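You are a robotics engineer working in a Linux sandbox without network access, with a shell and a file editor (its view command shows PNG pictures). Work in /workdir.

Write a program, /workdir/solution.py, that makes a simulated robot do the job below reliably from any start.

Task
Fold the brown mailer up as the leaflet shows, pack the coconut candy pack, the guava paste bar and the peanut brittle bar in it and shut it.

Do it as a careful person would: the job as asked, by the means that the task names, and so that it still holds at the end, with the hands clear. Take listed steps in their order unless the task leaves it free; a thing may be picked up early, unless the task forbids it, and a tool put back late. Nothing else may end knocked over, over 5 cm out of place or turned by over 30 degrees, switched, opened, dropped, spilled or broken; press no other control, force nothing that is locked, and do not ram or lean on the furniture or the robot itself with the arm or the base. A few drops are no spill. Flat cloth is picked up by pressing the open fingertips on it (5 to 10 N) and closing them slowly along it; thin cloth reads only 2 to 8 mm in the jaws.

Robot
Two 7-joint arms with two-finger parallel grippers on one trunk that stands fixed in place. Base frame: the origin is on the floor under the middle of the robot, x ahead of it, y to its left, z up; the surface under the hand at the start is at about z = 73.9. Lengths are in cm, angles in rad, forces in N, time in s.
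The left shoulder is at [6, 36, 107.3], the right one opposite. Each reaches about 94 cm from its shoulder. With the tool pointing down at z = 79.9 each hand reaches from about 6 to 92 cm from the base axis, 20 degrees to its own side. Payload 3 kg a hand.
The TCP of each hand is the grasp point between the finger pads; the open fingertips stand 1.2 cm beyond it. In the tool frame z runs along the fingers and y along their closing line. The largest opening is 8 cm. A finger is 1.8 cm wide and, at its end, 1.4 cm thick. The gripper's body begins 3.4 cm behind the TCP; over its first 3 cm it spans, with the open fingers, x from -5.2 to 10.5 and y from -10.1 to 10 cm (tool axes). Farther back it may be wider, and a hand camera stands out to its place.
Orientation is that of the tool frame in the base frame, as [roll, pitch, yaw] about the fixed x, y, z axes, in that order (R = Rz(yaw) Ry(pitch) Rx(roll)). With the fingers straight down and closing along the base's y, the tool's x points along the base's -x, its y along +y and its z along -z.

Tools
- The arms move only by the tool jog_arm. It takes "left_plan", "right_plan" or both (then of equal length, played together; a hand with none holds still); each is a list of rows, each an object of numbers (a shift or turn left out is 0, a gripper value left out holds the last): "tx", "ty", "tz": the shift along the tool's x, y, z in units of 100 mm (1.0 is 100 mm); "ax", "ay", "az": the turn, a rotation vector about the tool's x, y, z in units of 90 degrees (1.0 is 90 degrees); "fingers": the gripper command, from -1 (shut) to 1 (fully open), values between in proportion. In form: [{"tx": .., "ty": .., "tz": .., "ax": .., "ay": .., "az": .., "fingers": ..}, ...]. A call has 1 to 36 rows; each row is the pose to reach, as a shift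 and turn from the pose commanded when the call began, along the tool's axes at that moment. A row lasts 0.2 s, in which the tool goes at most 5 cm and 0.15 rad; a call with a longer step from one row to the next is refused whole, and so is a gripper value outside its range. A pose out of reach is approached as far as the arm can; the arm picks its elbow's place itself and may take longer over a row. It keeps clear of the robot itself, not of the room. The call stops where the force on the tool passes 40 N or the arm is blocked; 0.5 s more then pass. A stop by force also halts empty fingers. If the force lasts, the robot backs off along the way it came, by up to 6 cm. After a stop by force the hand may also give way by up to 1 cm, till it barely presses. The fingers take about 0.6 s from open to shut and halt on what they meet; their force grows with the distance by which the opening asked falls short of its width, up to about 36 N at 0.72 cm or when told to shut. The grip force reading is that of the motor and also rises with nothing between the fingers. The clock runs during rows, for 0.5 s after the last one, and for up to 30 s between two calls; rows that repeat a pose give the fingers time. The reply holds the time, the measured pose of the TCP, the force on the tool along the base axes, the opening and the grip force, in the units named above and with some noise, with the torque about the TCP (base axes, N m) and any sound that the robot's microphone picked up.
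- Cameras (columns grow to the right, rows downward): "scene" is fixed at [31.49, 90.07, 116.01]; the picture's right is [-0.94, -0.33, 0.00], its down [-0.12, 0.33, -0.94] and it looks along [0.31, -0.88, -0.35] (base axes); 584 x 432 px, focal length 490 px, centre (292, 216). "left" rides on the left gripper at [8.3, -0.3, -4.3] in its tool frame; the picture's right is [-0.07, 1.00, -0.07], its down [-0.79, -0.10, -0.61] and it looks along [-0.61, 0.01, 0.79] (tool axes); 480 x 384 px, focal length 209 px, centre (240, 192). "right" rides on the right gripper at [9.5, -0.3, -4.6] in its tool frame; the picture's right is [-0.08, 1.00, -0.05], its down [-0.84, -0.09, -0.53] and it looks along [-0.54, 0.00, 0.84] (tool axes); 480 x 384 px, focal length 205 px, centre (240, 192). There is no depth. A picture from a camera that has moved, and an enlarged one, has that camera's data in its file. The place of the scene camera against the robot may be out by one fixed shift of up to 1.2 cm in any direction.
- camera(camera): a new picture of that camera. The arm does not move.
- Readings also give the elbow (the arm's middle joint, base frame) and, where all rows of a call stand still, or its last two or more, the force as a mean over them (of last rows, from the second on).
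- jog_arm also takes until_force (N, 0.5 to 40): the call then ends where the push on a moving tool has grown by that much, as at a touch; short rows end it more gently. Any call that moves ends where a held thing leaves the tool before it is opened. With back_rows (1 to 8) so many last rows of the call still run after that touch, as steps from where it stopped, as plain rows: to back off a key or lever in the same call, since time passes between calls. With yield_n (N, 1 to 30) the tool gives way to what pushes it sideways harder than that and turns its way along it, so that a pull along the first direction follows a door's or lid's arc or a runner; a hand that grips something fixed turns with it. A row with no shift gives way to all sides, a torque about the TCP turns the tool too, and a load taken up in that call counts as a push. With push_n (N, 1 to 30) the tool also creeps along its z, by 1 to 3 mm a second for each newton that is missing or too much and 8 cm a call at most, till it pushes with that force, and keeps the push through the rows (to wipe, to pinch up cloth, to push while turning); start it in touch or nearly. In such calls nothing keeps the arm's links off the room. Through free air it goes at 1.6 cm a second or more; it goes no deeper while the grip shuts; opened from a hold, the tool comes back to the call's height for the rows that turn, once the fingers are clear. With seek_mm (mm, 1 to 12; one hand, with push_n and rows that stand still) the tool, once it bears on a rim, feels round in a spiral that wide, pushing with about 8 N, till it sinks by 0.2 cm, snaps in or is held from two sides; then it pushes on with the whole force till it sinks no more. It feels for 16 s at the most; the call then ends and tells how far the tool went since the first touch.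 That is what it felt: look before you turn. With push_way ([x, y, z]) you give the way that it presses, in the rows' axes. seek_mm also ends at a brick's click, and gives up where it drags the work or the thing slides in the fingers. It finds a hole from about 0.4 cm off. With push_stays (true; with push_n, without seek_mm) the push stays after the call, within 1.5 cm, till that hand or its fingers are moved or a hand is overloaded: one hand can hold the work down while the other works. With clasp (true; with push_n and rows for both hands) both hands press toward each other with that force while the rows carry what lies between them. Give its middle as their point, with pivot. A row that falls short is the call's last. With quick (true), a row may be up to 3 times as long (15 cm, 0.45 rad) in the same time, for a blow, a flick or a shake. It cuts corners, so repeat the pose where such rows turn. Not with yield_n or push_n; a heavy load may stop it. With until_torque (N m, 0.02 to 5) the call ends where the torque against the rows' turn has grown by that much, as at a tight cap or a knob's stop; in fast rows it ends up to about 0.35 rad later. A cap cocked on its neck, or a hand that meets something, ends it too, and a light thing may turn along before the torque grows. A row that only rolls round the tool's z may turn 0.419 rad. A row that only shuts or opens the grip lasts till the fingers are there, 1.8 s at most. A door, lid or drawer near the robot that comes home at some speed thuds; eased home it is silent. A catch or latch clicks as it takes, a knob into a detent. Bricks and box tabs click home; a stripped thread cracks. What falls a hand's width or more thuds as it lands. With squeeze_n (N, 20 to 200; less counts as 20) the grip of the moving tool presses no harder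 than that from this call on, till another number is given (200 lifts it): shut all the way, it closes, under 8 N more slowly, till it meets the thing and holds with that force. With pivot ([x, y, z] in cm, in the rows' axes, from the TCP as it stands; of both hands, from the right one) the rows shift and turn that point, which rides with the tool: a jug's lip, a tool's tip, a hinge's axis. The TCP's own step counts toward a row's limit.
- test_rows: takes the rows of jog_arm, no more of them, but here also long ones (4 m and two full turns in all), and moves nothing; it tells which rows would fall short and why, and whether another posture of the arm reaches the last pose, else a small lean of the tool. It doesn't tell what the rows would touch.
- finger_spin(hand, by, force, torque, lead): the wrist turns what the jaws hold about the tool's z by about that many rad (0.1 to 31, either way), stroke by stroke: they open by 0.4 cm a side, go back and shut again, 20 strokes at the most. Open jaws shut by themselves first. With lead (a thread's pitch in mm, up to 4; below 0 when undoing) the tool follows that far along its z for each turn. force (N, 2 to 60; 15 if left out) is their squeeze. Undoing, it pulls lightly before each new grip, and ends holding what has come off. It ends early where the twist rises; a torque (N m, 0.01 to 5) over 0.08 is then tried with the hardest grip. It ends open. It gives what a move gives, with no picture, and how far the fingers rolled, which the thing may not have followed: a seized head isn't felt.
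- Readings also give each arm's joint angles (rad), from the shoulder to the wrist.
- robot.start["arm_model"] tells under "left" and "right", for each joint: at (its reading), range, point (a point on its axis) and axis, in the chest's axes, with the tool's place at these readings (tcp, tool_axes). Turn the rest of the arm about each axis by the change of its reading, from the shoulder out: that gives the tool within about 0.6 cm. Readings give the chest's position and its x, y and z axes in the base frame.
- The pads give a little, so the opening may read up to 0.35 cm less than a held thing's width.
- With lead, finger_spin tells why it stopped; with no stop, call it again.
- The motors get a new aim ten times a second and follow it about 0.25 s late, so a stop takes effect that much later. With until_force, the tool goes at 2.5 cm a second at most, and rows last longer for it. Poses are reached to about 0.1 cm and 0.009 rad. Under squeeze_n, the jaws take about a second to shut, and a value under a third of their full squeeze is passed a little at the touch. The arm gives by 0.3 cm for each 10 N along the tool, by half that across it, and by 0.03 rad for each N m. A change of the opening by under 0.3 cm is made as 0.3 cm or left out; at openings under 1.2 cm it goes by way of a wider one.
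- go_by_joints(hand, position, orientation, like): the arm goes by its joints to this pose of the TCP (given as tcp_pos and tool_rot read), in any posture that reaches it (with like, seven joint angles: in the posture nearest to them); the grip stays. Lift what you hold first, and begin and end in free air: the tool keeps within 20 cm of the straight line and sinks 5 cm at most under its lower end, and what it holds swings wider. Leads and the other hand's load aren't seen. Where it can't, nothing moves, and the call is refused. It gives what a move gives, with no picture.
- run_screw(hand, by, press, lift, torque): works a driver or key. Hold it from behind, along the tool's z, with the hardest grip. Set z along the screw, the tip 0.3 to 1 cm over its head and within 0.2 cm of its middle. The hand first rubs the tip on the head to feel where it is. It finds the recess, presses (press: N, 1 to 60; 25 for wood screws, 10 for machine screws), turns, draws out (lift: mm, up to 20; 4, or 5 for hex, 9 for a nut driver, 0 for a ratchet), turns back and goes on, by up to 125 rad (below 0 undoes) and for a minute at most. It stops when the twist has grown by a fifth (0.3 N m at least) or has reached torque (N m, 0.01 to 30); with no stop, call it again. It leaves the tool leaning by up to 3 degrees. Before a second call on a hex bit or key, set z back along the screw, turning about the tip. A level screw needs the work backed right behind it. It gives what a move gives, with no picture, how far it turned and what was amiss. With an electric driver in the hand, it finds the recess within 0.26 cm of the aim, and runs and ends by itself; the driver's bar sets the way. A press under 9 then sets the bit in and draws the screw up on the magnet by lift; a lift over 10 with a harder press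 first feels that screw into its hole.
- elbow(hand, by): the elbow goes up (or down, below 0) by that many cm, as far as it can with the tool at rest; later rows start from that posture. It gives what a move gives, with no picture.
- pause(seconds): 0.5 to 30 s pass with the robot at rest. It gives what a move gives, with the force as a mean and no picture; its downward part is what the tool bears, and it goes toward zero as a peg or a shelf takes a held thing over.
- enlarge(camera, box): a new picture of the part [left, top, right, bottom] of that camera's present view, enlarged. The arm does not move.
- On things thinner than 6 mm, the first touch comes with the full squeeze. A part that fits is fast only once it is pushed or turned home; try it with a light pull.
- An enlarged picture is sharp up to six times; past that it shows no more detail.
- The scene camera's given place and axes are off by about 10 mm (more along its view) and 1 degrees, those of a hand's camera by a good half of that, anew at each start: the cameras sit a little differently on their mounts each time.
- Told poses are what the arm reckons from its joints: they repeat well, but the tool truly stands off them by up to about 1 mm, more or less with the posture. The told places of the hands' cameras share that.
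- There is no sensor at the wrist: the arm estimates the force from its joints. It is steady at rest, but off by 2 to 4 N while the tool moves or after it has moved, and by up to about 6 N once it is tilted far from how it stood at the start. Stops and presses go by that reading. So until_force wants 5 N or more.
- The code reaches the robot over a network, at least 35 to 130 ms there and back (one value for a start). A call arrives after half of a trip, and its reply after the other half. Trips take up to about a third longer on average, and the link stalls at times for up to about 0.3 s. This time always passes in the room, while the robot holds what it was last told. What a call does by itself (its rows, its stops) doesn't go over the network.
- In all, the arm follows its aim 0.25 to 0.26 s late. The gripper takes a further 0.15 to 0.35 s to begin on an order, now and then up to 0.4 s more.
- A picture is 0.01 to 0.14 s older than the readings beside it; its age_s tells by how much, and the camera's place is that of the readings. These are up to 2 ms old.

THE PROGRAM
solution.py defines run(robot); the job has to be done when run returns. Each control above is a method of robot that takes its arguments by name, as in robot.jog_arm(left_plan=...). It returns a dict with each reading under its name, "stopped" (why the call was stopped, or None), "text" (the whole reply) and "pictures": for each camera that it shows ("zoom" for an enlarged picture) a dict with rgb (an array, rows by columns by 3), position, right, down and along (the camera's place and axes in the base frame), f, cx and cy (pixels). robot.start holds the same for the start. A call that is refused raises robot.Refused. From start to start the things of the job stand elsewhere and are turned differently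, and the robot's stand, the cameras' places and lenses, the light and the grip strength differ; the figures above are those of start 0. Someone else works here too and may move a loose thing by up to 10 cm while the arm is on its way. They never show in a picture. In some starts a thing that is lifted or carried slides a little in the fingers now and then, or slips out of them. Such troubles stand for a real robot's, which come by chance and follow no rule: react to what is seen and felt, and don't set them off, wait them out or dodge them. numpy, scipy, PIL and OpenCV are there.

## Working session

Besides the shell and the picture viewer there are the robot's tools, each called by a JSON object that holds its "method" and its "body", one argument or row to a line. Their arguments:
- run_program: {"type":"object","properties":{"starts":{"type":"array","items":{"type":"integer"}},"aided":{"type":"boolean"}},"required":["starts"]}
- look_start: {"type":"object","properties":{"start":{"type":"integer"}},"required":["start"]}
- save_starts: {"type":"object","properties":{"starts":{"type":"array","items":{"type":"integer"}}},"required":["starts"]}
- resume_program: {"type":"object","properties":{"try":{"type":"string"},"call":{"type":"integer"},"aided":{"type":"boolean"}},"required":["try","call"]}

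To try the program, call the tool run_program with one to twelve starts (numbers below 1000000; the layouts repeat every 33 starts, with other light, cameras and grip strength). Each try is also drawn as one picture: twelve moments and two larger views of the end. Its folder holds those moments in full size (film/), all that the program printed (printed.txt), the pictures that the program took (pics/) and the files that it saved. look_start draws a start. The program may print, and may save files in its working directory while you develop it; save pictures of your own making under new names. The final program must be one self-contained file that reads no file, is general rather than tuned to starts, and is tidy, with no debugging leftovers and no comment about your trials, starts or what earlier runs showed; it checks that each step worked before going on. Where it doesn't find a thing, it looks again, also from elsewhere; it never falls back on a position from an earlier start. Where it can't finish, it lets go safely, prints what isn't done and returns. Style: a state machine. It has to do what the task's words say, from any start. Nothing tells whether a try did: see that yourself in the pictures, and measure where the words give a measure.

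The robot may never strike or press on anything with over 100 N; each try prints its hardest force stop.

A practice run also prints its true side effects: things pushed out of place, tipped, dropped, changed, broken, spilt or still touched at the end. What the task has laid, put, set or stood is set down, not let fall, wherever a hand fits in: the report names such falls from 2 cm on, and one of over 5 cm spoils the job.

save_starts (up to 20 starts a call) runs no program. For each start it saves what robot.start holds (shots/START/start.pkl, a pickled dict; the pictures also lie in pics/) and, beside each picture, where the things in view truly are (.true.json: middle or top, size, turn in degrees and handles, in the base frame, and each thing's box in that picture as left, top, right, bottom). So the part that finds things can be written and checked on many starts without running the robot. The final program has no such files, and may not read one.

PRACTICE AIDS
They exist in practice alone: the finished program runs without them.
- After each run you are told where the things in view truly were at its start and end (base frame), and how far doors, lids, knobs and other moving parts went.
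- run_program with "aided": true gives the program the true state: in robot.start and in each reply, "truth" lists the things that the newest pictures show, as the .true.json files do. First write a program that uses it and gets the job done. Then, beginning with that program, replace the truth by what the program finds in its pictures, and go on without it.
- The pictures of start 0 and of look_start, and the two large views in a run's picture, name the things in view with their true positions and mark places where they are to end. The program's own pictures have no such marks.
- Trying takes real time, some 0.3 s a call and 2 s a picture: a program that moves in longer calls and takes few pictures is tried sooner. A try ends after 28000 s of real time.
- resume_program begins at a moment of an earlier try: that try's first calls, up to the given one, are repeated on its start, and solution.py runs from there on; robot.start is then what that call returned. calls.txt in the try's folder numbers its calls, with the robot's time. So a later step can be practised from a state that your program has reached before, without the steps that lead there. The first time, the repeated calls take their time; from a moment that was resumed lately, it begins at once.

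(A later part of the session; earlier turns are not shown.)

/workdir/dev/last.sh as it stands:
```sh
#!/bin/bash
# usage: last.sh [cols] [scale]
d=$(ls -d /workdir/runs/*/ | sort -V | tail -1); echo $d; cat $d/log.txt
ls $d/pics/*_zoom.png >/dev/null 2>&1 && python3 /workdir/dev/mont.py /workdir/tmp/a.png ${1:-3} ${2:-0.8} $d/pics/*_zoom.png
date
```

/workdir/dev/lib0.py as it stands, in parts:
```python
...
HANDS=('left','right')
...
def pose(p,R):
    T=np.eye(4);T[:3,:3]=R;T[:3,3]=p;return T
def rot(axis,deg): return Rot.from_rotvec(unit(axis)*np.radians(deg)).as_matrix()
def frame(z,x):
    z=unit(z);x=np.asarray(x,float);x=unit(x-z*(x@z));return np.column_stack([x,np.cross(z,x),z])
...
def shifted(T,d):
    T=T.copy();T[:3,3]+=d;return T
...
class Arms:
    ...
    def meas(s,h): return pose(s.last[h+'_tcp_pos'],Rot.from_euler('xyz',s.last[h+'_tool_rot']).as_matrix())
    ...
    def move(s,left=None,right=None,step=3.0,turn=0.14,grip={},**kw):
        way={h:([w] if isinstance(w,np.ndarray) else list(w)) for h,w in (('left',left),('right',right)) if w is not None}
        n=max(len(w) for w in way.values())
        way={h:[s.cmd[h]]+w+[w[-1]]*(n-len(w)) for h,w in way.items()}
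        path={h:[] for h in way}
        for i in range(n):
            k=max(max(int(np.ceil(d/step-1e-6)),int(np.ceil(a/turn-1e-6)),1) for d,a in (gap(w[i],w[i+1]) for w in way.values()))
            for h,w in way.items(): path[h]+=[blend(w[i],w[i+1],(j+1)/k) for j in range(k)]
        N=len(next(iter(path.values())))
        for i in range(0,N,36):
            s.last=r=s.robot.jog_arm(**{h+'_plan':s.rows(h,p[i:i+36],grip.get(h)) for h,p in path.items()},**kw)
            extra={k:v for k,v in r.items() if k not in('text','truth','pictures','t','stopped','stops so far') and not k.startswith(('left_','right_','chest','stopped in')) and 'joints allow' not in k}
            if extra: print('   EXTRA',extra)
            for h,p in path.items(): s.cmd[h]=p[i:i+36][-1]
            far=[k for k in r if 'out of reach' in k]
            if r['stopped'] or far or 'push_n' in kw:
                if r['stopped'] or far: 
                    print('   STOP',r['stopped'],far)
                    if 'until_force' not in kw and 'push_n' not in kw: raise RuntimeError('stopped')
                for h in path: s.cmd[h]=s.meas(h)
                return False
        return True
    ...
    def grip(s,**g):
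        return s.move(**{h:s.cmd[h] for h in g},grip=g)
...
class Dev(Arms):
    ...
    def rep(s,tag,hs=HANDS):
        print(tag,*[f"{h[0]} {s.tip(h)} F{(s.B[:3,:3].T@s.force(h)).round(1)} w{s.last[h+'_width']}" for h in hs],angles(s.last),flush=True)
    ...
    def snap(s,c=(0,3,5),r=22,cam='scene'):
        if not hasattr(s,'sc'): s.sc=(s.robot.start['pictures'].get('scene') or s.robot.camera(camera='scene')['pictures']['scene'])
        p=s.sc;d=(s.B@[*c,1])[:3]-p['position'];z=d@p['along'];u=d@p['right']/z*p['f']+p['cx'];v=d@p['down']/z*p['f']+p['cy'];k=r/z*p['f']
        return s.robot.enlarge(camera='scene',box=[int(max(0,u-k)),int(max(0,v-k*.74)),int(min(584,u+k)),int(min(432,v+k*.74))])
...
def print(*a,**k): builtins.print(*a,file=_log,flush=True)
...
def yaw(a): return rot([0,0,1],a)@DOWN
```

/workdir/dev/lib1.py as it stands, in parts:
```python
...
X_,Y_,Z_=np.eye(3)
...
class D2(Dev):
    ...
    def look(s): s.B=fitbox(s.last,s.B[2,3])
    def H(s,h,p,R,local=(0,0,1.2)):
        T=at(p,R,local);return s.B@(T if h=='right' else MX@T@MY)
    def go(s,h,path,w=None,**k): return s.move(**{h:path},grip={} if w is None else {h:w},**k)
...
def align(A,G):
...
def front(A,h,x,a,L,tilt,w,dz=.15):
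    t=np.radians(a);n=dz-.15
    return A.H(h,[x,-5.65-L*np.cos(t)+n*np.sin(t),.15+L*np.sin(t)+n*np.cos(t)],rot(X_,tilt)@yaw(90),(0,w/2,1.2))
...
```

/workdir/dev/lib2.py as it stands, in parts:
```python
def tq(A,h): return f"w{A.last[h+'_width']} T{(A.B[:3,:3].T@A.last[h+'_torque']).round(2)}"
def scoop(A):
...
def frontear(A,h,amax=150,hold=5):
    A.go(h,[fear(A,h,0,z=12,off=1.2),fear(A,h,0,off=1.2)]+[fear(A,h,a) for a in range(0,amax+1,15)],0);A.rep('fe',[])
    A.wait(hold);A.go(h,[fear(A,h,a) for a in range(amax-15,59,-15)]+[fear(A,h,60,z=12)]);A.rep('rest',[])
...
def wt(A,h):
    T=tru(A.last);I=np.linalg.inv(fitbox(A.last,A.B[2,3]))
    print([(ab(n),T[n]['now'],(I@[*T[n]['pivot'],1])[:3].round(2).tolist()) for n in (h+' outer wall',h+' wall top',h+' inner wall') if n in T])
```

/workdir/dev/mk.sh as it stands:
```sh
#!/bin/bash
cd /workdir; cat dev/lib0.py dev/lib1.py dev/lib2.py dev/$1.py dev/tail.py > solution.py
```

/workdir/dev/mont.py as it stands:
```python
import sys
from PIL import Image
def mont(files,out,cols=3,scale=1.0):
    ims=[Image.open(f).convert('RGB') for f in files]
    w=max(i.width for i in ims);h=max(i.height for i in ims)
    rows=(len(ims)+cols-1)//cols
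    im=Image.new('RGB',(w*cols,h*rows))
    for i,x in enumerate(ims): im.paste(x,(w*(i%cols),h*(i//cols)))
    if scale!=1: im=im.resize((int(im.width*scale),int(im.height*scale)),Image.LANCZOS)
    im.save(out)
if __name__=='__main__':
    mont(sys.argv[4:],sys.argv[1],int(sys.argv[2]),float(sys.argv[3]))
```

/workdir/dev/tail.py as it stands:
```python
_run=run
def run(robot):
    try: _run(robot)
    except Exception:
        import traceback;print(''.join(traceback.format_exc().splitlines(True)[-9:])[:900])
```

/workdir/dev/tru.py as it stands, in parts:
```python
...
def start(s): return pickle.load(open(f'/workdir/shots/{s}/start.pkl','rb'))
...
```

{"method": "resume_program", "body": {
  "try": "043_start0",
  "call": 49,
  "aided": true
}}

```text
start 0: the program ran to its end; ended at 216 s after 30 calls; force stops 0; side effects: sweets box front is still touched; sweets box right side is still touched; sweets box right inner is still touched; picture: runs/044_start0/film.png
truly, at the start (base frame, cm): brown mailer middle [54.9, -8.9, 74.0], turned -126.0 degrees; coconut candy pack middle [55.5, -48.6, 74.7]; brown mailer inside top [55.2, -9.1, 74.2], turned -126.0 degrees; guava paste bar middle [36.4, -34.7, 74.7], turned 133.0 degrees; peanut brittle bar middle [47.3, 25.6, 74.6], turned -139.0 degrees; brown mailer left front ear middle [54.4, 6.3, 74.0], turned to -0.0 degrees (shut 90.0, open 0.0); brown mailer front wall middle [47.3, -3.4, 74.0], turned to 0.0 degrees (shut 90.0, open 0.0); brown mailer left outer wall middle [62.8, 2.2, 74.0], turned to -0.0 degrees (shut 90.0, open 0.0); brown mailer left wall top middle [65.2, 5.5, 74.0], turned to 0.0 degrees (shut 90.0, open 0.0); brown mailer left inner wall middle [67.6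, 8.8, 74.0], turned to 0.0 degrees (shut 90.0, open 0.0); brown mailer right front ear middle [40.4, -13.2, 74.0], turned to -0.0 degrees (shut 90.0, open 0.0); brown mailer right inner wall middle [42.2, -26.5, 74.0], turned to 0.0 degrees (shut 90.0, open 0.0); brown mailer right wall top middle [44.6, -23.2, 74.0], turned to 0.0 degrees (shut 90.0, open 0.0); brown mailer right back ear middle [55.4, -24.0, 74.0], turned to 0.0 degrees (shut 90.0, open 0.0); brown mailer left back ear middle [69.4, -4.5, 74.0], turned to 0.0 degrees (shut 90.0, open 0.0); brown mailer right outer wall middle [47.0, -19.9, 74.0], turned to -0.0 degrees (shut 90.0, open 0.0)
truly, at the end (base frame, cm): brown mailer middle [42.1, -4.3, 74.1], turned -91.0 degrees; brown mailer inside top [42.5, -4.3, 74.2], turned -91.0 degrees; peanut brittle bar middle [46.9, 26.0, 74.6], turned -146.0 degrees; brown mailer right inner wall middle [41.9, -12.1, 78.6], turned to 100.4 degrees (shut 90.0, open 0.0); brown mailer right outer wall middle [41.9, -14.2, 77.8], turned to 89.1 degrees (shut 90.0, open 0.0); brown mailer right wall top middle [41.9, -13.9, 81.8], turned to 55.8 degrees (shut 90.0, open 0.0); brown mailer right front ear middle [38.7, -13.7, 77.7], turned to 89.5 degrees (shut 90.0, open 0.0); brown mailer right back ear middle [45.9, -13.9, 78.1], turned to 89.3 degrees (shut 90.0, open 0.0); brown mailer left front ear middle [36.6, 7.8, 77.7], turned to 0.6 degrees (shut 90.0, open 0.0); brown mailer front wall middle [36.4, -4.2, 77.8], turned to 89.3 degrees (shut 90.0, open 0.0); brown mailer left outer wall middle [42.3, 9.3, 74.1], turned to 0.3 degrees (shut 90.0, open 0.0); brown mailer back wall middle [48.6, -4.4, 77.7], turned to 77.2 degrees (shut 90.0, open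 0.0); brown mailer right lid wing middle [50.2, -15.9, 86.7], turned to 1.4 degrees (shut 90.0, open 0.0); brown mailer left back ear middle [48.8, 7.6, 77.5], turned to -0.0 degrees (shut 90.0, open 0.0); brown mailer left wall top middle [42.4, 13.4, 74.1], turned to 0.0 degrees (shut 90.0, open 0.0); brown mailer lid middle [50.5, -4.4, 86.7], turned to 1.5 degrees (shut 90.0, open 0.0)
truly, parts that move: brown mailer left front ear turns from 90 (shut) to 0 (open) degrees: -0 at the start, -0 to 0.7 on the way, 0.6 at the end; brown mailer front wall turns from 90 (shut) to 0 (open) degrees: 0 at the start, -56.8 to 90.1 on the way, 89.3 at the end; brown mailer left outer wall turns from 90 (shut) to 0 (open) degrees: -0 at the start, -2.4 to 0.4 on the way, 0.3 at the end; brown mailer left wall top turns from 90 (shut) to 0 (open) degrees: 0 at the start, 0 to 0 on the way, 0 at the end; brown mailer left inner wall turns from 90 (shut) to 0 (open) degrees: 0 at the start, 0 to 0 on the way, 0 at the end; brown mailer right front ear turns from 90 (shut) to 0 (open) degrees: -0 at the start, -0 to 147.4 on the way, 89.5 at the end; brown mailer right inner wall turns from 90 (shut) to 0 (open) degrees: 0 at the start, 0 to 100.4 on the way, 100.4 at the end; brown mailer right wall top turns from 90 (shut) to 0 (open) degrees: 0 at the start, 0 to 55.8 on the way, 55.8 at the end
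```

```bash
cd /workdir; bash dev/last.sh 1 1
```

```text
/workdir/runs/044_start0/
fe BW=76 FW=89 lid=2 RFE=147 RLW=1 | [-0.  -0.1 -0. ] -0.2 t0
rest BW=75 RFE=86 | [-0.  -0.   0.1] -0.0 t0
be r[9.8 1.7 4.2]F[4 0 0] BW=92 RBE=90 | [-0.  -0.2 -0. ] -0.2 t0
be r[7.1 3.6 4.3]F[ 5 -3  1] BW=75 RBE=144 | [-0.1  0.1  0.1] 0.9 t0
rest BW=70 RBE=80 | [-0.  -0.   0.1] 0.0 t0
up r[17.6 -3.6 10.3]F[ 2  0 -1] RIW=7 ROW=51 | [-0. -0. -0.] 0.1 t0
pre r[28.6 -3.6 13.3]F[ 0 -2 -2] RIW=1 | [ 0. -0. -0.] 0.0 t0
nudge BW=89 lid=4 RLW=6 | [-0. -0. -0.] -0.1 t0
nudged BW=81 RLW=2 | [ 0. -0. -0.] -0.1 t0
up r[19.4 -3.6  9.1]F[ 3 -1 -1] BW=79 RIW=3 ROW=45 | [-0.   0.   0.1] -0.0 t0
s r[ 6.5 -0.   8.7]F[ 1 -2  1] BW=76 lid=2 RBE=97 RFE=90 RIW=13 ROW=90 | [-0.1  0.  -0. ] 0.5 t0
open r[8.4 0.  8.6]F[-2 -1 -1] RIW=11 ROW=89 | [-0.  0. -0.] -0.0 t0
down r[7.5 0.1 3.8]F[-1 -2  2] RBE=92 RIW=71 | [-0.  0. -0.] -0.0 t0
w4 w4.03 T[-0.08 -0.06  0.21] r[8.  0.  3.8]F[-1 -1  0] RBE=90 RIW=83 | [-0.  -0.1 -0. ] -0.1 t0
   STOP stopped in row 1 (right hand): the held thing left the tool; the commanded pose is now the measured one []
    A.go(h,G(10.0 if w>.9 else 9.8,w,3.8),w);A.rep(f'w{w} '+tq(A,h),[h])
    ~~~~^^^^^^^^^^^^^^^^^^^^^^^^^^^^^^^^^^^^
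  File "solution.py", line 109, in go
    def go(s,h,path,w=None,**k): return s.move(**{h:path},grip={} if w is None else {h:w},**k)
                                        ~~~~~~^^^^^^^^^^^^^^^^^^^^^^^^^^^^^^^^^^^^^^^^^^^^^^^^
  File "solution.py", line 53, in move
    if 'until_force' not in kw and 'push_n' not in kw: raise RuntimeError('stopped')
                                                       ^^^^^^^^^^^^^^^^^^^^^^^^^^^^^
RuntimeError: stopped

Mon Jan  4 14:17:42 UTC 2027
```

```bash
cd /workdir; tail -4 runs/044_start0/calls.txt; python3 - <<'EOF'
s=open('dev/lib0.py').read()
s=s.replace("""            if r['stopped'] or far or 'push_n' in kw:""","""            if r['stopped'] and 'left the tool' in r['stopped']:
                print('   (left the tool)');row=int(r['stopped'].split('row ')[1].split()[0])
                for h in path: s.cmd[h]=s.meas(h)
                return s.move(**{h:p[i+row-1:] for h,p in path.items()},grip={h:g[1] if isinstance(g,tuple) else g for h,g in grip.items()},**kw)
            if r['stopped'] or far or 'push_n' in kw:""")
open('dev/lib0.py','w').write(s)
EOF
cat > dev/e19.py <<'EOF'
def run(robot):
    A=D2(robot,73.885);A.cmd['left'][2,3]-=.45;h='right'
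    G=lambda xo,w,z:A.H(h,[xo-w/2,0,z],yaw(0))
    for w in (2.8,2,1.4,1.0,.6):
        A.go(h,G(10.0 if w>.9 else 9.8,w,3.8),w);A.rep(f'w{w} '+tq(A,h),[h]);wt(A,'right')
    A.snap((9,0,5),12);robot.camera(camera='right')
EOF
bash dev/mk.sh e19
```

```text
76 211.2 s jog_arm
77 213.4 s jog_arm
78 214.6 s jog_arm
79 216.1 s jog_arm
```

{"method": "resume_program", "body": {
  "try": "044_start0",
  "call": 78,
  "aided": true
}}

```text
start 0: the program ran to its end; ended at 224 s after 10 calls; force stops 0; side effects: sweets box front is still touched; sweets box right side is still touched; sweets box right inner is still touched; picture: runs/045_start0/film.png
truly, at the start (base frame, cm): brown mailer middle [54.9, -8.9, 74.0], turned -126.0 degrees; coconut candy pack middle [55.5, -48.6, 74.7]; brown mailer inside top [55.2, -9.1, 74.2], turned -126.0 degrees; guava paste bar middle [36.4, -34.7, 74.7], turned 133.0 degrees; peanut brittle bar middle [47.3, 25.6, 74.6], turned -139.0 degrees; brown mailer left front ear middle [54.4, 6.3, 74.0], turned to -0.0 degrees (shut 90.0, open 0.0); brown mailer front wall middle [47.3, -3.4, 74.0], turned to 0.0 degrees (shut 90.0, open 0.0); brown mailer left outer wall middle [62.8, 2.2, 74.0], turned to -0.0 degrees (shut 90.0, open 0.0); brown mailer left wall top middle [65.2, 5.5, 74.0], turned to 0.0 degrees (shut 90.0, open 0.0); brown mailer left inner wall middle [67.6, 8.8, 74.0], turned to 0.0 degrees (shut 90.0, open 0.0); brown mailer right front ear middle [40.4, -13.2, 74.0], turned to -0.0 degrees (shut 90.0, open 0.0); brown mailer right inner wall middle [42.2, -26.5, 74.0], turned to 0.0 degrees (shut 90.0, open 0.0); brown mailer right wall top middle [44.6, -23.2, 74.0], turned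 to 0.0 degrees (shut 90.0, open 0.0); brown mailer right back ear middle [55.4, -24.0, 74.0], turned to 0.0 degrees (shut 90.0, open 0.0); brown mailer left back ear middle [69.4, -4.5, 74.0], turned to 0.0 degrees (shut 90.0, open 0.0); brown mailer right outer wall middle [47.0, -19.9, 74.0], turned to -0.0 degrees (shut 90.0, open 0.0)
truly, at the end (base frame, cm): brown mailer middle [42.0, -4.4, 74.1], turned -91.0 degrees; coconut candy pack middle [55.5, -48.6, 74.7]; brown mailer inside top [42.4, -4.4, 74.2], turned -91.0 degrees; guava paste bar middle [40.0, -48.1, 74.7], turned 180.0 degrees; peanut brittle bar middle [46.9, 26.0, 74.6], turned -146.0 degrees; brown mailer right inner wall middle [41.8, -13.5, 78.2], turned to 122.8 degrees (shut 90.0, open 0.0); brown mailer right outer wall middle [41.8, -14.2, 77.8], turned to 90.4 degrees (shut 90.0, open 0.0); brown mailer right wall top middle [41.8, -13.9, 81.8], turned to 54.7 degrees (shut 90.0, open 0.0); brown mailer right front ear middle [38.6, -13.8, 77.7], turned to 90.0 degrees (shut 90.0, open 0.0); brown mailer right back ear middle [45.7, -14.0, 78.1], turned to 90.0 degrees (shut 90.0, open 0.0); brown mailer left front ear middle [36.7, 7.8, 77.7], turned to 0.6 degrees (shut 90.0, open 0.0); brown mailer front wall middle [36.3, -4.3, 77.8], turned to 88.9 degrees (shut 90.0, open 0.0); brown mailer left outer wall middle [42.4, 9.2, 74.1], turned to 0.2 degrees (shut 90.0, open 0.0); brown mailer right lid wing middle [49.7, -16.1, 86.7], turned to 1.4 degrees (shut 90.0, open 0.0); brown mailer back wall middle [48.4, -4.6, 77.7], turned to 78.9 degrees (shut 90.0, open 0.0); brown mailer left back ear middle [48.7, 7.5, 77.6], turned to -0.0 degrees (shut 90.0, open 0.0)
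truly, parts that move: brown mailer left front ear turns from 90 (shut) to 0 (open) degrees: -0 at the start, -0 to 0.6 on the way, 0.6 at the end; brown mailer front wall turns from 90 (shut) to 0 (open) degrees: 0 at the start, 0 to 90.1 on the way, 88.9 at the end; brown mailer left outer wall turns from 90 (shut) to 0 (open) degrees: -0 at the start, -0 to 0.4 on the way, 0.2 at the end; brown mailer left wall top turns from 90 (shut) to 0 (open) degrees: 0 at the start, 0 to 0 on the way, 0 at the end; brown mailer left inner wall turns from 90 (shut) to 0 (open) degrees: 0 at the start, 0 to 0 on the way, 0 at the end; brown mailer right front ear turns from 90 (shut) to 0 (open) degrees: -0 at the start, -0 to 147.4 on the way, 90 at the end; brown mailer right inner wall turns from 90 (shut) to 0 (open) degrees: 0 at the start, 0 to 123.2 on the way, 122.8 at the end; brown mailer right wall top turns from 90 (shut) to 0 (open) degrees: 0 at the start, 0 to 73.8 on the way, 54.7 at the end
```

```bash
cd /workdir; bash dev/last.sh 1 1
```

```text
/workdir/runs/045_start0/
   (left the tool)
w2.8 w2.76 T[-0.23 -0.08  0.11] r[ 8.6 -0.   3.8]F[-1  0 -1] BW=77 FW=89 RBE=89 RFE=90 RIW=101 RLW=1 ROW=89 RWT=55 | [ 0. -0. -0.] -0.0 t0
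[('ROW', 89.2, [9.8, -0.01, 0.11]), ('RWT', 55.1, [9.9, -0.0, 7.61]), ('RIW', 101.3, [9.4, -0.01, 8.02])]
w2 w2.18 T[ 0.03 -0.1   0.06] r[8.9 0.  3.8]F[-4 -1 -1] RIW=109 RWT=53 | [0.1 0.  0.1] -0.1 t0
[('ROW', 89.5, [9.84, -0.0, 0.21]), ('RWT', 53.0, [9.94, -0.0, 7.71]), ('RIW', 109.4, [9.34, -0.02, 8.11])]
w1.4 w1.68 T[ 0.09  0.03 -0.04] r[9.2 0.  3.9]F[-5 -2 -1] RIW=115 | [0.1 0.  0.1] -0.2 t0
[('ROW', 89.7, [9.8, -0.01, 0.21]), ('RWT', 53.5, [9.8, -0.01, 7.71]), ('RIW', 114.8, [9.3, -0.02, 8.11])]
   (left the tool)
w1.0 w1.25 T[-0.01  0.14 -0.03] r[9.4 0.  3.9]F[-1  0  0] RIW=123 RWT=50 | [0.1 0.  0.1] -0.6 t0
[('ROW', 90.3, [9.87, -0.03, 0.21]), ('RWT', 49.8, [9.76, 0.07, 7.71]), ('RIW', 123.2, [9.26, 0.05, 8.11])]
w0.6 w0.98 T[-0.    0.17 -0.05] r[9.5 0.  3.8]F[ 1 -2  2] BW=79 ROW=90 RWT=55 | [0.1 0.  0.1] -0.2 t0
[('ROW', 90.4, [9.8, -0.01, 0.21]), ('RWT', 54.6, [9.8, -0.01, 7.71]), ('RIW', 122.8, [9.2, -0.02, 8.02])]
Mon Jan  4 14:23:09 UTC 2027
```

```bash
cd /workdir; ls runs/045_start0/pics; tail -3 runs/045_start0/calls.txt; python3 dev/mont.py tmp/a.png 2 1 runs/045_start0/pics/*zoom.png $(ls runs/045_start0/pics/*right.png | tail -1)
```

```text
119_scene.json
119_scene.png
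120_zoom.json
120_zoom.png
121_right.json
121_right.png
86 223.8 s camera
87 223.9 s enlarge
88 223.9 s camera
```

View /workdir/tmp/a.png

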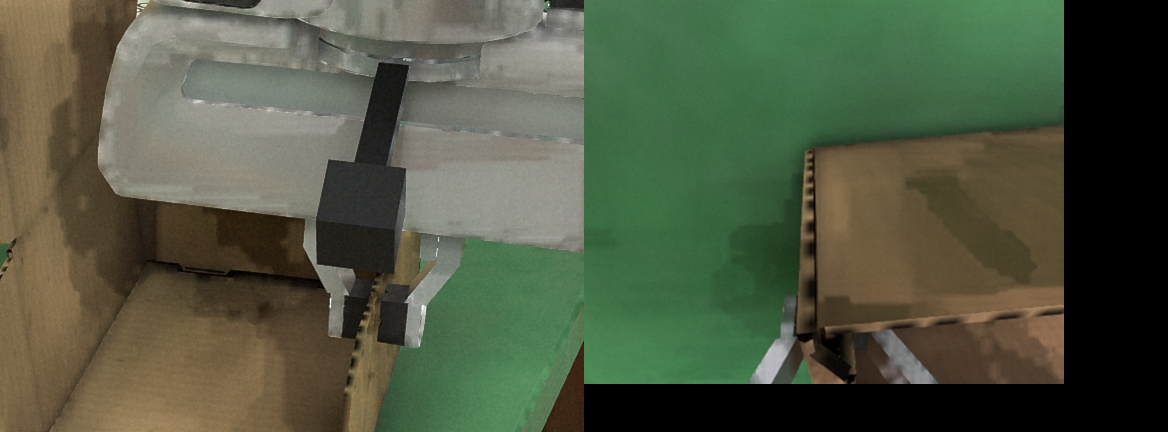

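```bash
cd /workdir; cat > dev/e19.py <<'EOF'
def run(robot):
    A=D2(robot,73.885);A.cmd['left'][2,3]-=.45;h='right'
    G=lambda x,z:A.H(h,[x,0,z],yaw(0))
    A.go(h,G(9.45,3.8),1.3);A.rep('loose '+tq(A,h),[h]);wt(A,h)
    for z in (3.5,3.2,2.9,2.6,2.3):
        A.go(h,G(9.45,z),step=.15);A.rep(f'z{z} '+tq(A,h),[h]);wt(A,'right')
    print(A.last['text'][:1500])
    A.go(h,[A.cmd[h]],.6);A.rep('sq '+tq(A,h),[h]);wt(A,h);print([k for k in A.last])
    A.go(h,G(9.45,3.8));A.go(h,[A.cmd[h]],4);A.rep('open '+tq(A,h),[h]);wt(A,h)
    A.snap((9,0,5),12)
EOF
bash dev/mk.sh e19
```

```text
(no output)
```

{"method": "resume_program", "body": {
  "try": "045_start0",
  "call": 85,
  "aided": true
}}

```text
start 0: the program ran to its end; ended at 233 s after 11 calls; force stops 0; side effects: sweets box front is still touched; sweets box right inner is still touched; picture: runs/046_start0/film.png
truly, at the start (base frame, cm): brown mailer middle [54.9, -8.9, 74.0], turned -126.0 degrees; coconut candy pack middle [55.5, -48.6, 74.7]; brown mailer inside top [55.2, -9.1, 74.2], turned -126.0 degrees; guava paste bar middle [36.4, -34.7, 74.7], turned 133.0 degrees; peanut brittle bar middle [47.3, 25.6, 74.6], turned -139.0 degrees; brown mailer left front ear middle [54.4, 6.3, 74.0], turned to -0.0 degrees (shut 90.0, open 0.0); brown mailer front wall middle [47.3, -3.4, 74.0], turned to 0.0 degrees (shut 90.0, open 0.0); brown mailer left outer wall middle [62.8, 2.2, 74.0], turned to -0.0 degrees (shut 90.0, open 0.0); brown mailer left wall top middle [65.2, 5.5, 74.0], turned to 0.0 degrees (shut 90.0, open 0.0); brown mailer left inner wall middle [67.6, 8.8, 74.0], turned to 0.0 degrees (shut 90.0, open 0.0); brown mailer right front ear middle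 [40.4, -13.2, 74.0], turned to -0.0 degrees (shut 90.0, open 0.0); brown mailer right inner wall middle [42.2, -26.5, 74.0], turned to 0.0 degrees (shut 90.0, open 0.0); brown mailer right wall top middle [44.6, -23.2, 74.0], turned to 0.0 degrees (shut 90.0, open 0.0); brown mailer right back ear middle [55.4, -24.0, 74.0], turned to 0.0 degrees (shut 90.0, open 0.0); brown mailer left back ear middle [69.4, -4.5, 74.0], turned to 0.0 degrees (shut 90.0, open 0.0); brown mailer right outer wall middle [47.0, -19.9, 74.0], turned to -0.0 degrees (shut 90.0, open 0.0)
truly, at the end (base frame, cm): brown mailer middle [42.0, -4.4, 74.1], turned -92.0 degrees; brown mailer inside top [42.4, -4.4, 74.2], turned -92.0 degrees; peanut brittle bar middle [46.9, 26.0, 74.6], turned -146.0 degrees; brown mailer right outer wall middle [41.7, -14.3, 77.8], turned to 89.2 degrees (shut 90.0, open 0.0); brown mailer right inner wall middle [41.8, -12.4, 78.5], turned to 104.5 degrees (shut 90.0, open 0.0); brown mailer right wall top middle [41.8, -14.1, 81.8], turned to 54.5 degrees (shut 90.0, open 0.0); brown mailer right front ear middle [38.6, -13.8, 77.8], turned to 89.4 degrees (shut 90.0, open 0.0); brown mailer right back ear middle [45.5, -14.1, 78.0], turned to 89.3 degrees (shut 90.0, open 0.0); brown mailer left front ear middle [36.7, 7.8, 77.7], turned to 0.6 degrees (shut 90.0, open 0.0); brown mailer front wall middle [36.3, -4.3, 77.8], turned to 88.7 degrees (shut 90.0, open 0.0); brown mailer left outer wall middle [42.4, 9.2, 74.1], turned to 0.4 degrees (shut 90.0, open 0.0); brown mailer right lid wing middle [49.3, -16.1, 86.8], turned to 1.4 degrees (shut 90.0, open 0.0); brown mailer back wall middle [48.3, -4.6, 77.7], turned to 80.6 degrees (shut 90.0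, open 0.0); brown mailer left back ear middle [48.6, 7.4, 77.6], turned to -0.0 degrees (shut 90.0, open 0.0); brown mailer left wall top middle [42.5, 13.2, 74.1], turned to 0.0 degrees (shut 90.0, open 0.0); brown mailer lid middle [49.7, -4.7, 86.9], turned to 1.4 degrees (shut 90.0, open 0.0)
truly, parts that move: brown mailer left front ear turns from 90 (shut) to 0 (open) degrees: -0 at the start, -0 to 0.6 on the way, 0.6 at the end; brown mailer front wall turns from 90 (shut) to 0 (open) degrees: 0 at the start, 0 to 89.5 on the way, 88.7 at the end; brown mailer left outer wall turns from 90 (shut) to 0 (open) degrees: -0 at the start, -0 to 0.4 on the way, 0.4 at the end; brown mailer left wall top turns from 90 (shut) to 0 (open) degrees: 0 at the start, 0 to 0 on the way, 0 at the end; brown mailer left inner wall turns from 90 (shut) to 0 (open) degrees: 0 at the start, 0 to 0 on the way, 0 at the end; brown mailer right front ear turns from 90 (shut) to 0 (open) degrees: -0 at the start, -0 to 90 on the way, 89.4 at the end; brown mailer right inner wall turns from 90 (shut) to 0 (open) degrees: 0 at the start, 0 to 123.2 on the way, 104.5 at the end; brown mailer right wall top turns from 90 (shut) to 0 (open) degrees: 0 at the start, 0 to 60.7 on the way, 54.5 at the end
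```

```bash
cd /workdir; bash dev/last.sh 1 1
```

```text
/workdir/runs/046_start0/
loose w1.39 T[-0.09  0.13 -0.01] r[ 9.3 -0.1  3.8]F[-1 -1  1] BW=79 FW=89 lid=2 RBE=90 RFE=90 RIW=122 RLW=1 ROW=90 RWT=50 | [ 0.1 -0.1  0.1] -0.6 t1
[('ROW', 90.3, [9.89, -0.0, 0.21]), ('RWT', 49.8, [9.78, 0.09, 7.71]), ('RIW', 122.1, [9.28, 0.07, 8.11])]
z3.5 w1.37 T[-0.19  0.1   0.04] r[ 9.4 -0.   3.6]F[-2 -1  4] RWT=51 | [ 0.1 -0.1  0.1] -0.6 t0
[('ROW', 90.2, [9.8, -0.01, 0.21]), ('RWT', 51.4, [9.8, 0.09, 7.71]), ('RIW', 121.7, [9.3, 0.08, 8.11])]
z3.2 w1.37 T[-0.01  0.18  0.1 ] r[ 9.4 -0.   3.5]F[-2 -1 10] | [ 0.1 -0.  -0. ] -0.5 t0
[('ROW', 90.2, [9.8, 0.02, 0.11]), ('RWT', 51.5, [9.8, 0.02, 7.61]), ('RIW', 121.4, [9.3, 0.01, 8.11])]
z2.9 w1.37 T[-0.03  0.06  0.25] r[9.4 0.  3.5]F[ 1 -2 20] RIW=120 RWT=53 | [ 0.1 -0.  -0. ] -0.5 t0
[('ROW', 90.2, [9.8, 0.02, 0.11]), ('RWT', 53.1, [9.8, 0.02, 7.61]), ('RIW', 120.1, [9.3, 0.01, 8.02])]
z2.6 w1.37 T[-0.16 -0.01  0.16] r[9.4 0.  3.5]F[ 1 -5 29] RIW=118 RWT=55 | [ 0.1 -0.  -0. ] -0.5 t0
[('ROW', 90.1, [9.8, 0.02, 0.11]), ('RWT', 55.4, [9.8, 0.02, 7.61]), ('RIW', 118.0, [9.3, 0.01, 8.02])]
z2.3 w1.39 T[-0.12 -0.04  0.19] r[9.3 0.  3.4]F[ 4 -5 35] RIW=115 RWT=58 | [ 0.1 -0.  -0. ] -0.4 t0
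[('ROW', 89.9, [9.8, -0.0, 0.11]), ('RWT', 58.2, [9.8, -0.0, 7.61]), ('RIW', 115.2, [9.3, -0.02, 8.02])]
t: 229.7
left_tcp_pos: [36.45, 2.95, 80.13]
left_tool_rot: [3.129, 0.002, 1.54]
left_ft_force: [0.3, -3.6, -3.9]
left_torque: [-0.05, -0.17, -0.14]
left_width: 0.29
left_grip_force: 36.0
left_joint angles: [0.625, 0.3, 0.168, 2.553, -0.195, 0.288, -0.63]
left_elbow: [19.1, 24.88, 135.1]
right_tcp_pos: [41.84, -13.74, 78.53]
right_tool_rot: [-3.14, 0.008, 3.115]
right_ft_force: [-5.5, -4.1, 34.9]
right_torque: [-0.04, 0.12, 0.19]
right_width: 1.39
right_grip_force: 4.5
right_joint angles: [-0.017, 0.354, 0.45, 2.595, -0.63, 0.267, 1.045]
right_elbow: [24.0, -32.7, 134.4]
right joints allow a turn about the tool's z of: [1.92, -5.061]
chest position: [-0.05, -0.01, 107.3]
chest axes: [[1.0, 0.0, 0.0006], [0.0, 1.0, 0.0], [-0.0006, 0.0, 1.0]]
sq w0.91 T[-0.01 -0.55 -0.01] r[9.5 0.1 3.4]F[ 7 -7 37] BW=80 RIW=119 RWT=60 | [ 0.1 -0.  -0. ] -0.4 t0
[('ROW', 90.3, [9.8, -0.0, 0.11]), ('RWT', 60.4, [9.8, -0.0, 7.61]), ('RIW', 119.0, [9.2, -0.02, 8.02])]
['stopped', 'text', 't', 'left_tcp_pos', 'left_tool_rot', 'left_ft_force', 'left_mean force', 'left_torque', 'left_width', 'left_grip_force', 'left_joint angles', 'left_elbow', 'right_tcp_pos', 'right_tool_rot', 'right_ft_force', 'right_mean force', 'right_torque', 'right_width', 'right_grip_force', 'right_joint angles', 'right_elbow', "right joints allow a turn about the tool's z of", 'chest position', 'chest axes', 'truth', 'pictures']
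open w4.01 T[0.1  0.01 0.09] r[ 9.5 -0.   3.7]F[-1 -1  0] RIW=104 RWT=54 | [ 0.  -0.   0.1] -0.2 t0
[('ROW', 89.2, [9.87, -0.04, 0.21]), ('RWT', 54.4, [9.96, 0.07, 7.71]), ('RIW', 104.5, [9.37, 0.05, 8.11])]
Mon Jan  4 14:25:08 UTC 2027
```

```bash
cd /workdir; cat dev/topview.py dev/tru.py; python3 -c "
import pickle
p=pickle.load(open('dev/blankposes.pkl','rb'))
import numpy as np
for k in (p if isinstance(p,dict) else range(len(p))): print(k,np.round(p[k],1).tolist(),end='; ')
"; python3 dev/topview.py 4 2 3 4 5 6 7 8 9
```

```text
import sys; sys.path.insert(0,'dev')
from tru import *
import numpy as np,cv2
def top(s,S=3.2):
    d=start(s);z=truth(s)['brown mailer']['foot_top_z'][0]
    Y,X=np.meshgrid(np.arange(70,-80,-1/S),np.arange(115,5,-1/S));P=np.stack([X,Y,0*X+z],-1);out=np.zeros(X.shape+(3,),np.uint8)
    for c in ('scene','right','left'):
        p=d['pictures'][c];q=P-p['position'];w=q@p['along'];u=(q@p['right']/w*p['f']+p['cx']-.5).astype('f');v=(q@p['down']/w*p['f']+p['cy']-.5).astype('f')
        im=cv2.remap(p['rgb'],u,v,cv2.INTER_LINEAR);m=(w>0)&(u>1)&(v>1)&(u<p['rgb'].shape[1]-2)&(v<(265 if c!='scene' else 430));out[m]=im[m]
    for x in range(20,111,10):
        for y in range(-70,70,10): cv2.circle(out,(int((70-y)*S),int((115-x)*S)),2 if (x==50 or y==0) else 1,(255,255,255),-1)
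    cv2.putText(out,str(s),(5,22),0,.8,(255,255,0),2)
    return out
if __name__=='__main__':
    L=[top(int(s)) for s in sys.argv[2:]];c=int(sys.argv[1])
    while len(L)%c:L.append(L[0]*0)
    cv2.imwrite('tmp/a.png',np.vstack([np.hstack(L[i:i+c]) for i in range(0,len(L),c)])[...,::-1])
import json,pickle,glob
def truth(s):
    T={}
    for c in ('scene','right','left'):
        for t in json.load(open(f'/workdir/shots/{s}/pics/000_{c}.true.json'))['things']:
            T[t['name']]=t
    return T
def start(s): return pickle.load(open(f'/workdir/shots/{s}/start.pkl','rb'))
if __name__=='__main__':
    names=set()
    for s in range(33):
        T=truth(s); d=start(s); names|=set(T)
        m=T['brown mailer']
        print(s,m['centre'],m.get('size'),m.get('yaw'),len(T),'|',[(T[n]['centre'][:2]) if n in T else None for n in ('coconut candy pack','guava paste bar','peanut brittle bar')], d['left_tcp_pos'],d['right_tcp_pos'], d['pictures']['scene']['position'])
    print(names)Traceback (most recent call last):
  File "<string>", line 5, in <module>
    for k in (p if isinstance(p,dict) else range(len(p))): print(k,np.round(p[k],1).tolist(),end='; ')
                                                                   ~~~~~~~~^^^^^^^^
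    return _wrapfunc(a, 'round', decimals=decimals, out=out)
    return _wrapit(obj, method, *args, **kwds)
    conv = _array_converter(obj)
ValueError: setting an array element with a sequence. The requested array has an inhomogeneous shape after 1 dimensions. The detected shape was (2,) + inhomogeneous part.
```

View /workdir/tmp/a.png

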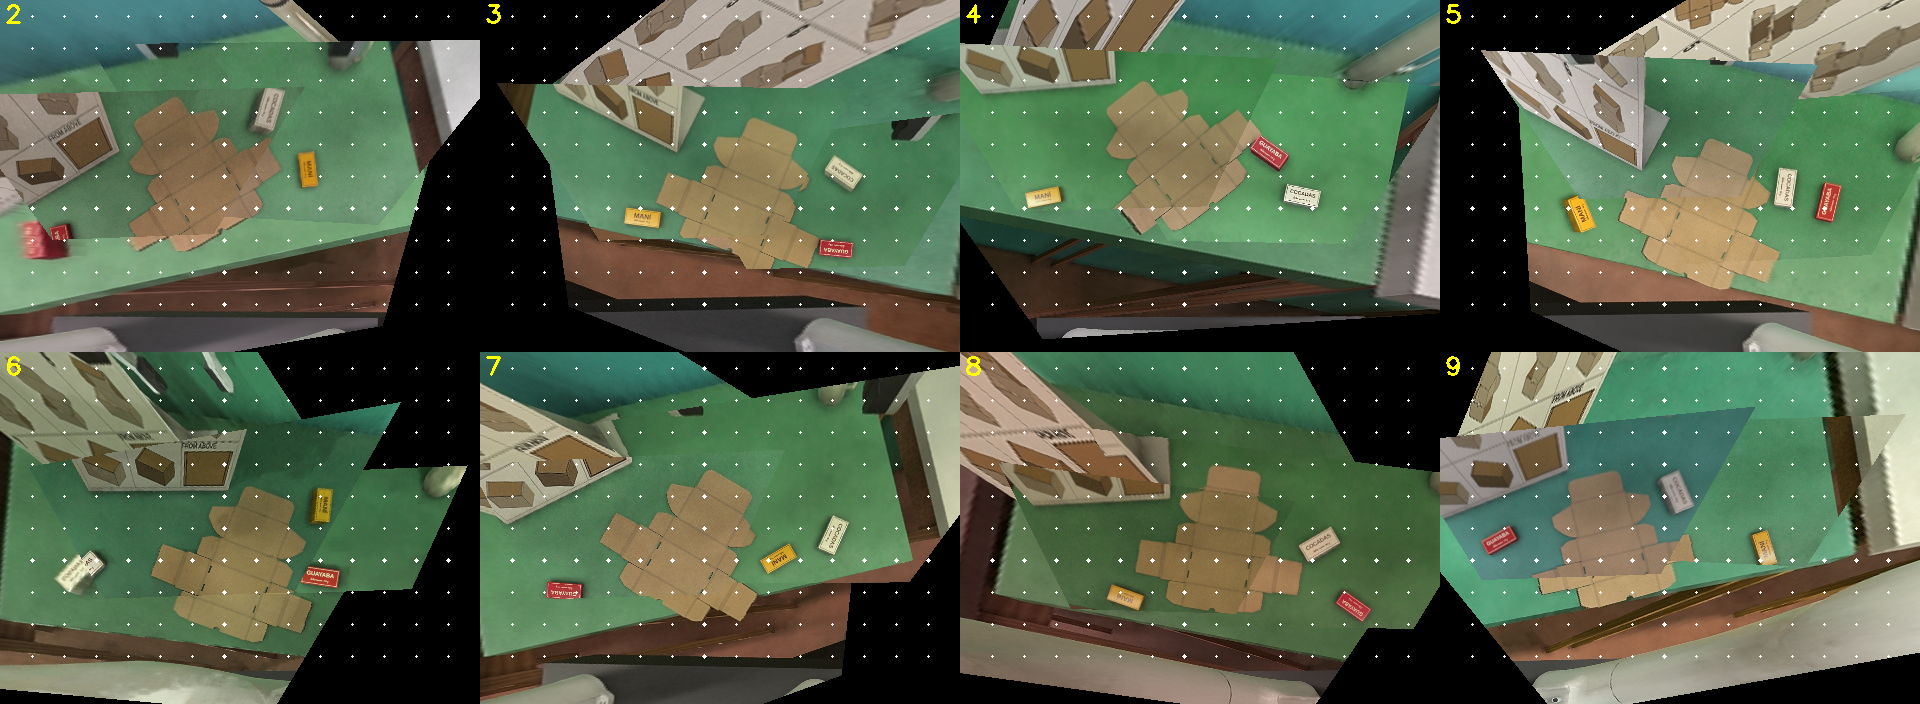

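```bash
cd /workdir; cat >> dev/lib2.py <<'EOF'
import cv2
WD=frame([0,0,-1],[-1,0,0])
def survey(A):
    R=rot(Y_,20)@WD
    A.move(left=pose([48,22,112],R),right=pose([48,-28,112],R),step=4.5)
    P=[A.robot.camera(camera=h)['pictures'][h] for h in HANDS]
    pickle.dump((P,A.last.get('truth'),A.robot.start.get('truth')),open('survey.pkl','wb'));return P
def toplane(p,uv,z):
    d=p['along']+np.outer((uv[:,0]+.5-p['cx'])/p['f'],p['right'])+np.outer((uv[:,1]+.5-p['cy'])/p['f'],p['down'])
    return p['position']+d*((z-p['position'][2])/d[:,2])[:,None]
def edge(P,z):
    pts=[]
    for p in P:
        im=cv2.GaussianBlur(p['rgb'],(0,0),1).astype('f');g=((im[...,1]-im[...,0])/(im[...,1]+im[...,0]+10)>.1)
        for u in range(0,480,3):
            c=np.convolve(g[:,u],np.ones(8),'valid')==8
            if c.any() and c.argmax()>2: pts.append(toplane(p,np.array([[u,c.argmax()-.5]]),z)[0,:2])
    pts=np.array(pts);best=None
    for s in np.arange(-.4,.4,.005):
        r=pts[:,0]-s*pts[:,1]
        for x in np.arange(20,45,.2):
            n=(abs(r-x)<.3).sum()
            if best is None or n>best[0]:best=(n,s,x)
    n,s,x=best;k=abs(pts[:,0]-s*pts[:,1]-x)<.4;s,x=np.polyfit(pts[k,1],pts[k,0],1);print('edge',n,len(pts),s,x);return s,x
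EOF
cat > dev/e20.py <<'EOF'
def run(robot):
    A=D2(robot);z=A.B[2,3]
    s,x=edge(survey(A),z);A.look()
    a=-np.degrees(np.arctan(s));Y=-8;n=np.array([1,-s])/np.hypot(1,s);c=np.array([x+s*Y,Y])+n*(13.1-2.9)
    align(A,(*c,a-90));scoop(A)
    X=7.5;L=4.6
    A.go('right',[shifted(A.cmd['right'],[0,0,3]),A.H('right',[20,5,14],yaw(90))],4)
    A.go('left',[front(A,'left',X,a,L,90-a,0) for a in (67,78,90)]);A.go('left',shifted(A.cmd['left'],[0,0,-.4]));A.rep('down',['left']);A.look()
    frontear(A,'right',90);frontear(A,'right',150)
    A.go('left',[A.cmd['left']],8);A.rep('open',[])
EOF
bash dev/mk.sh e20
```

```text
(no output)
```

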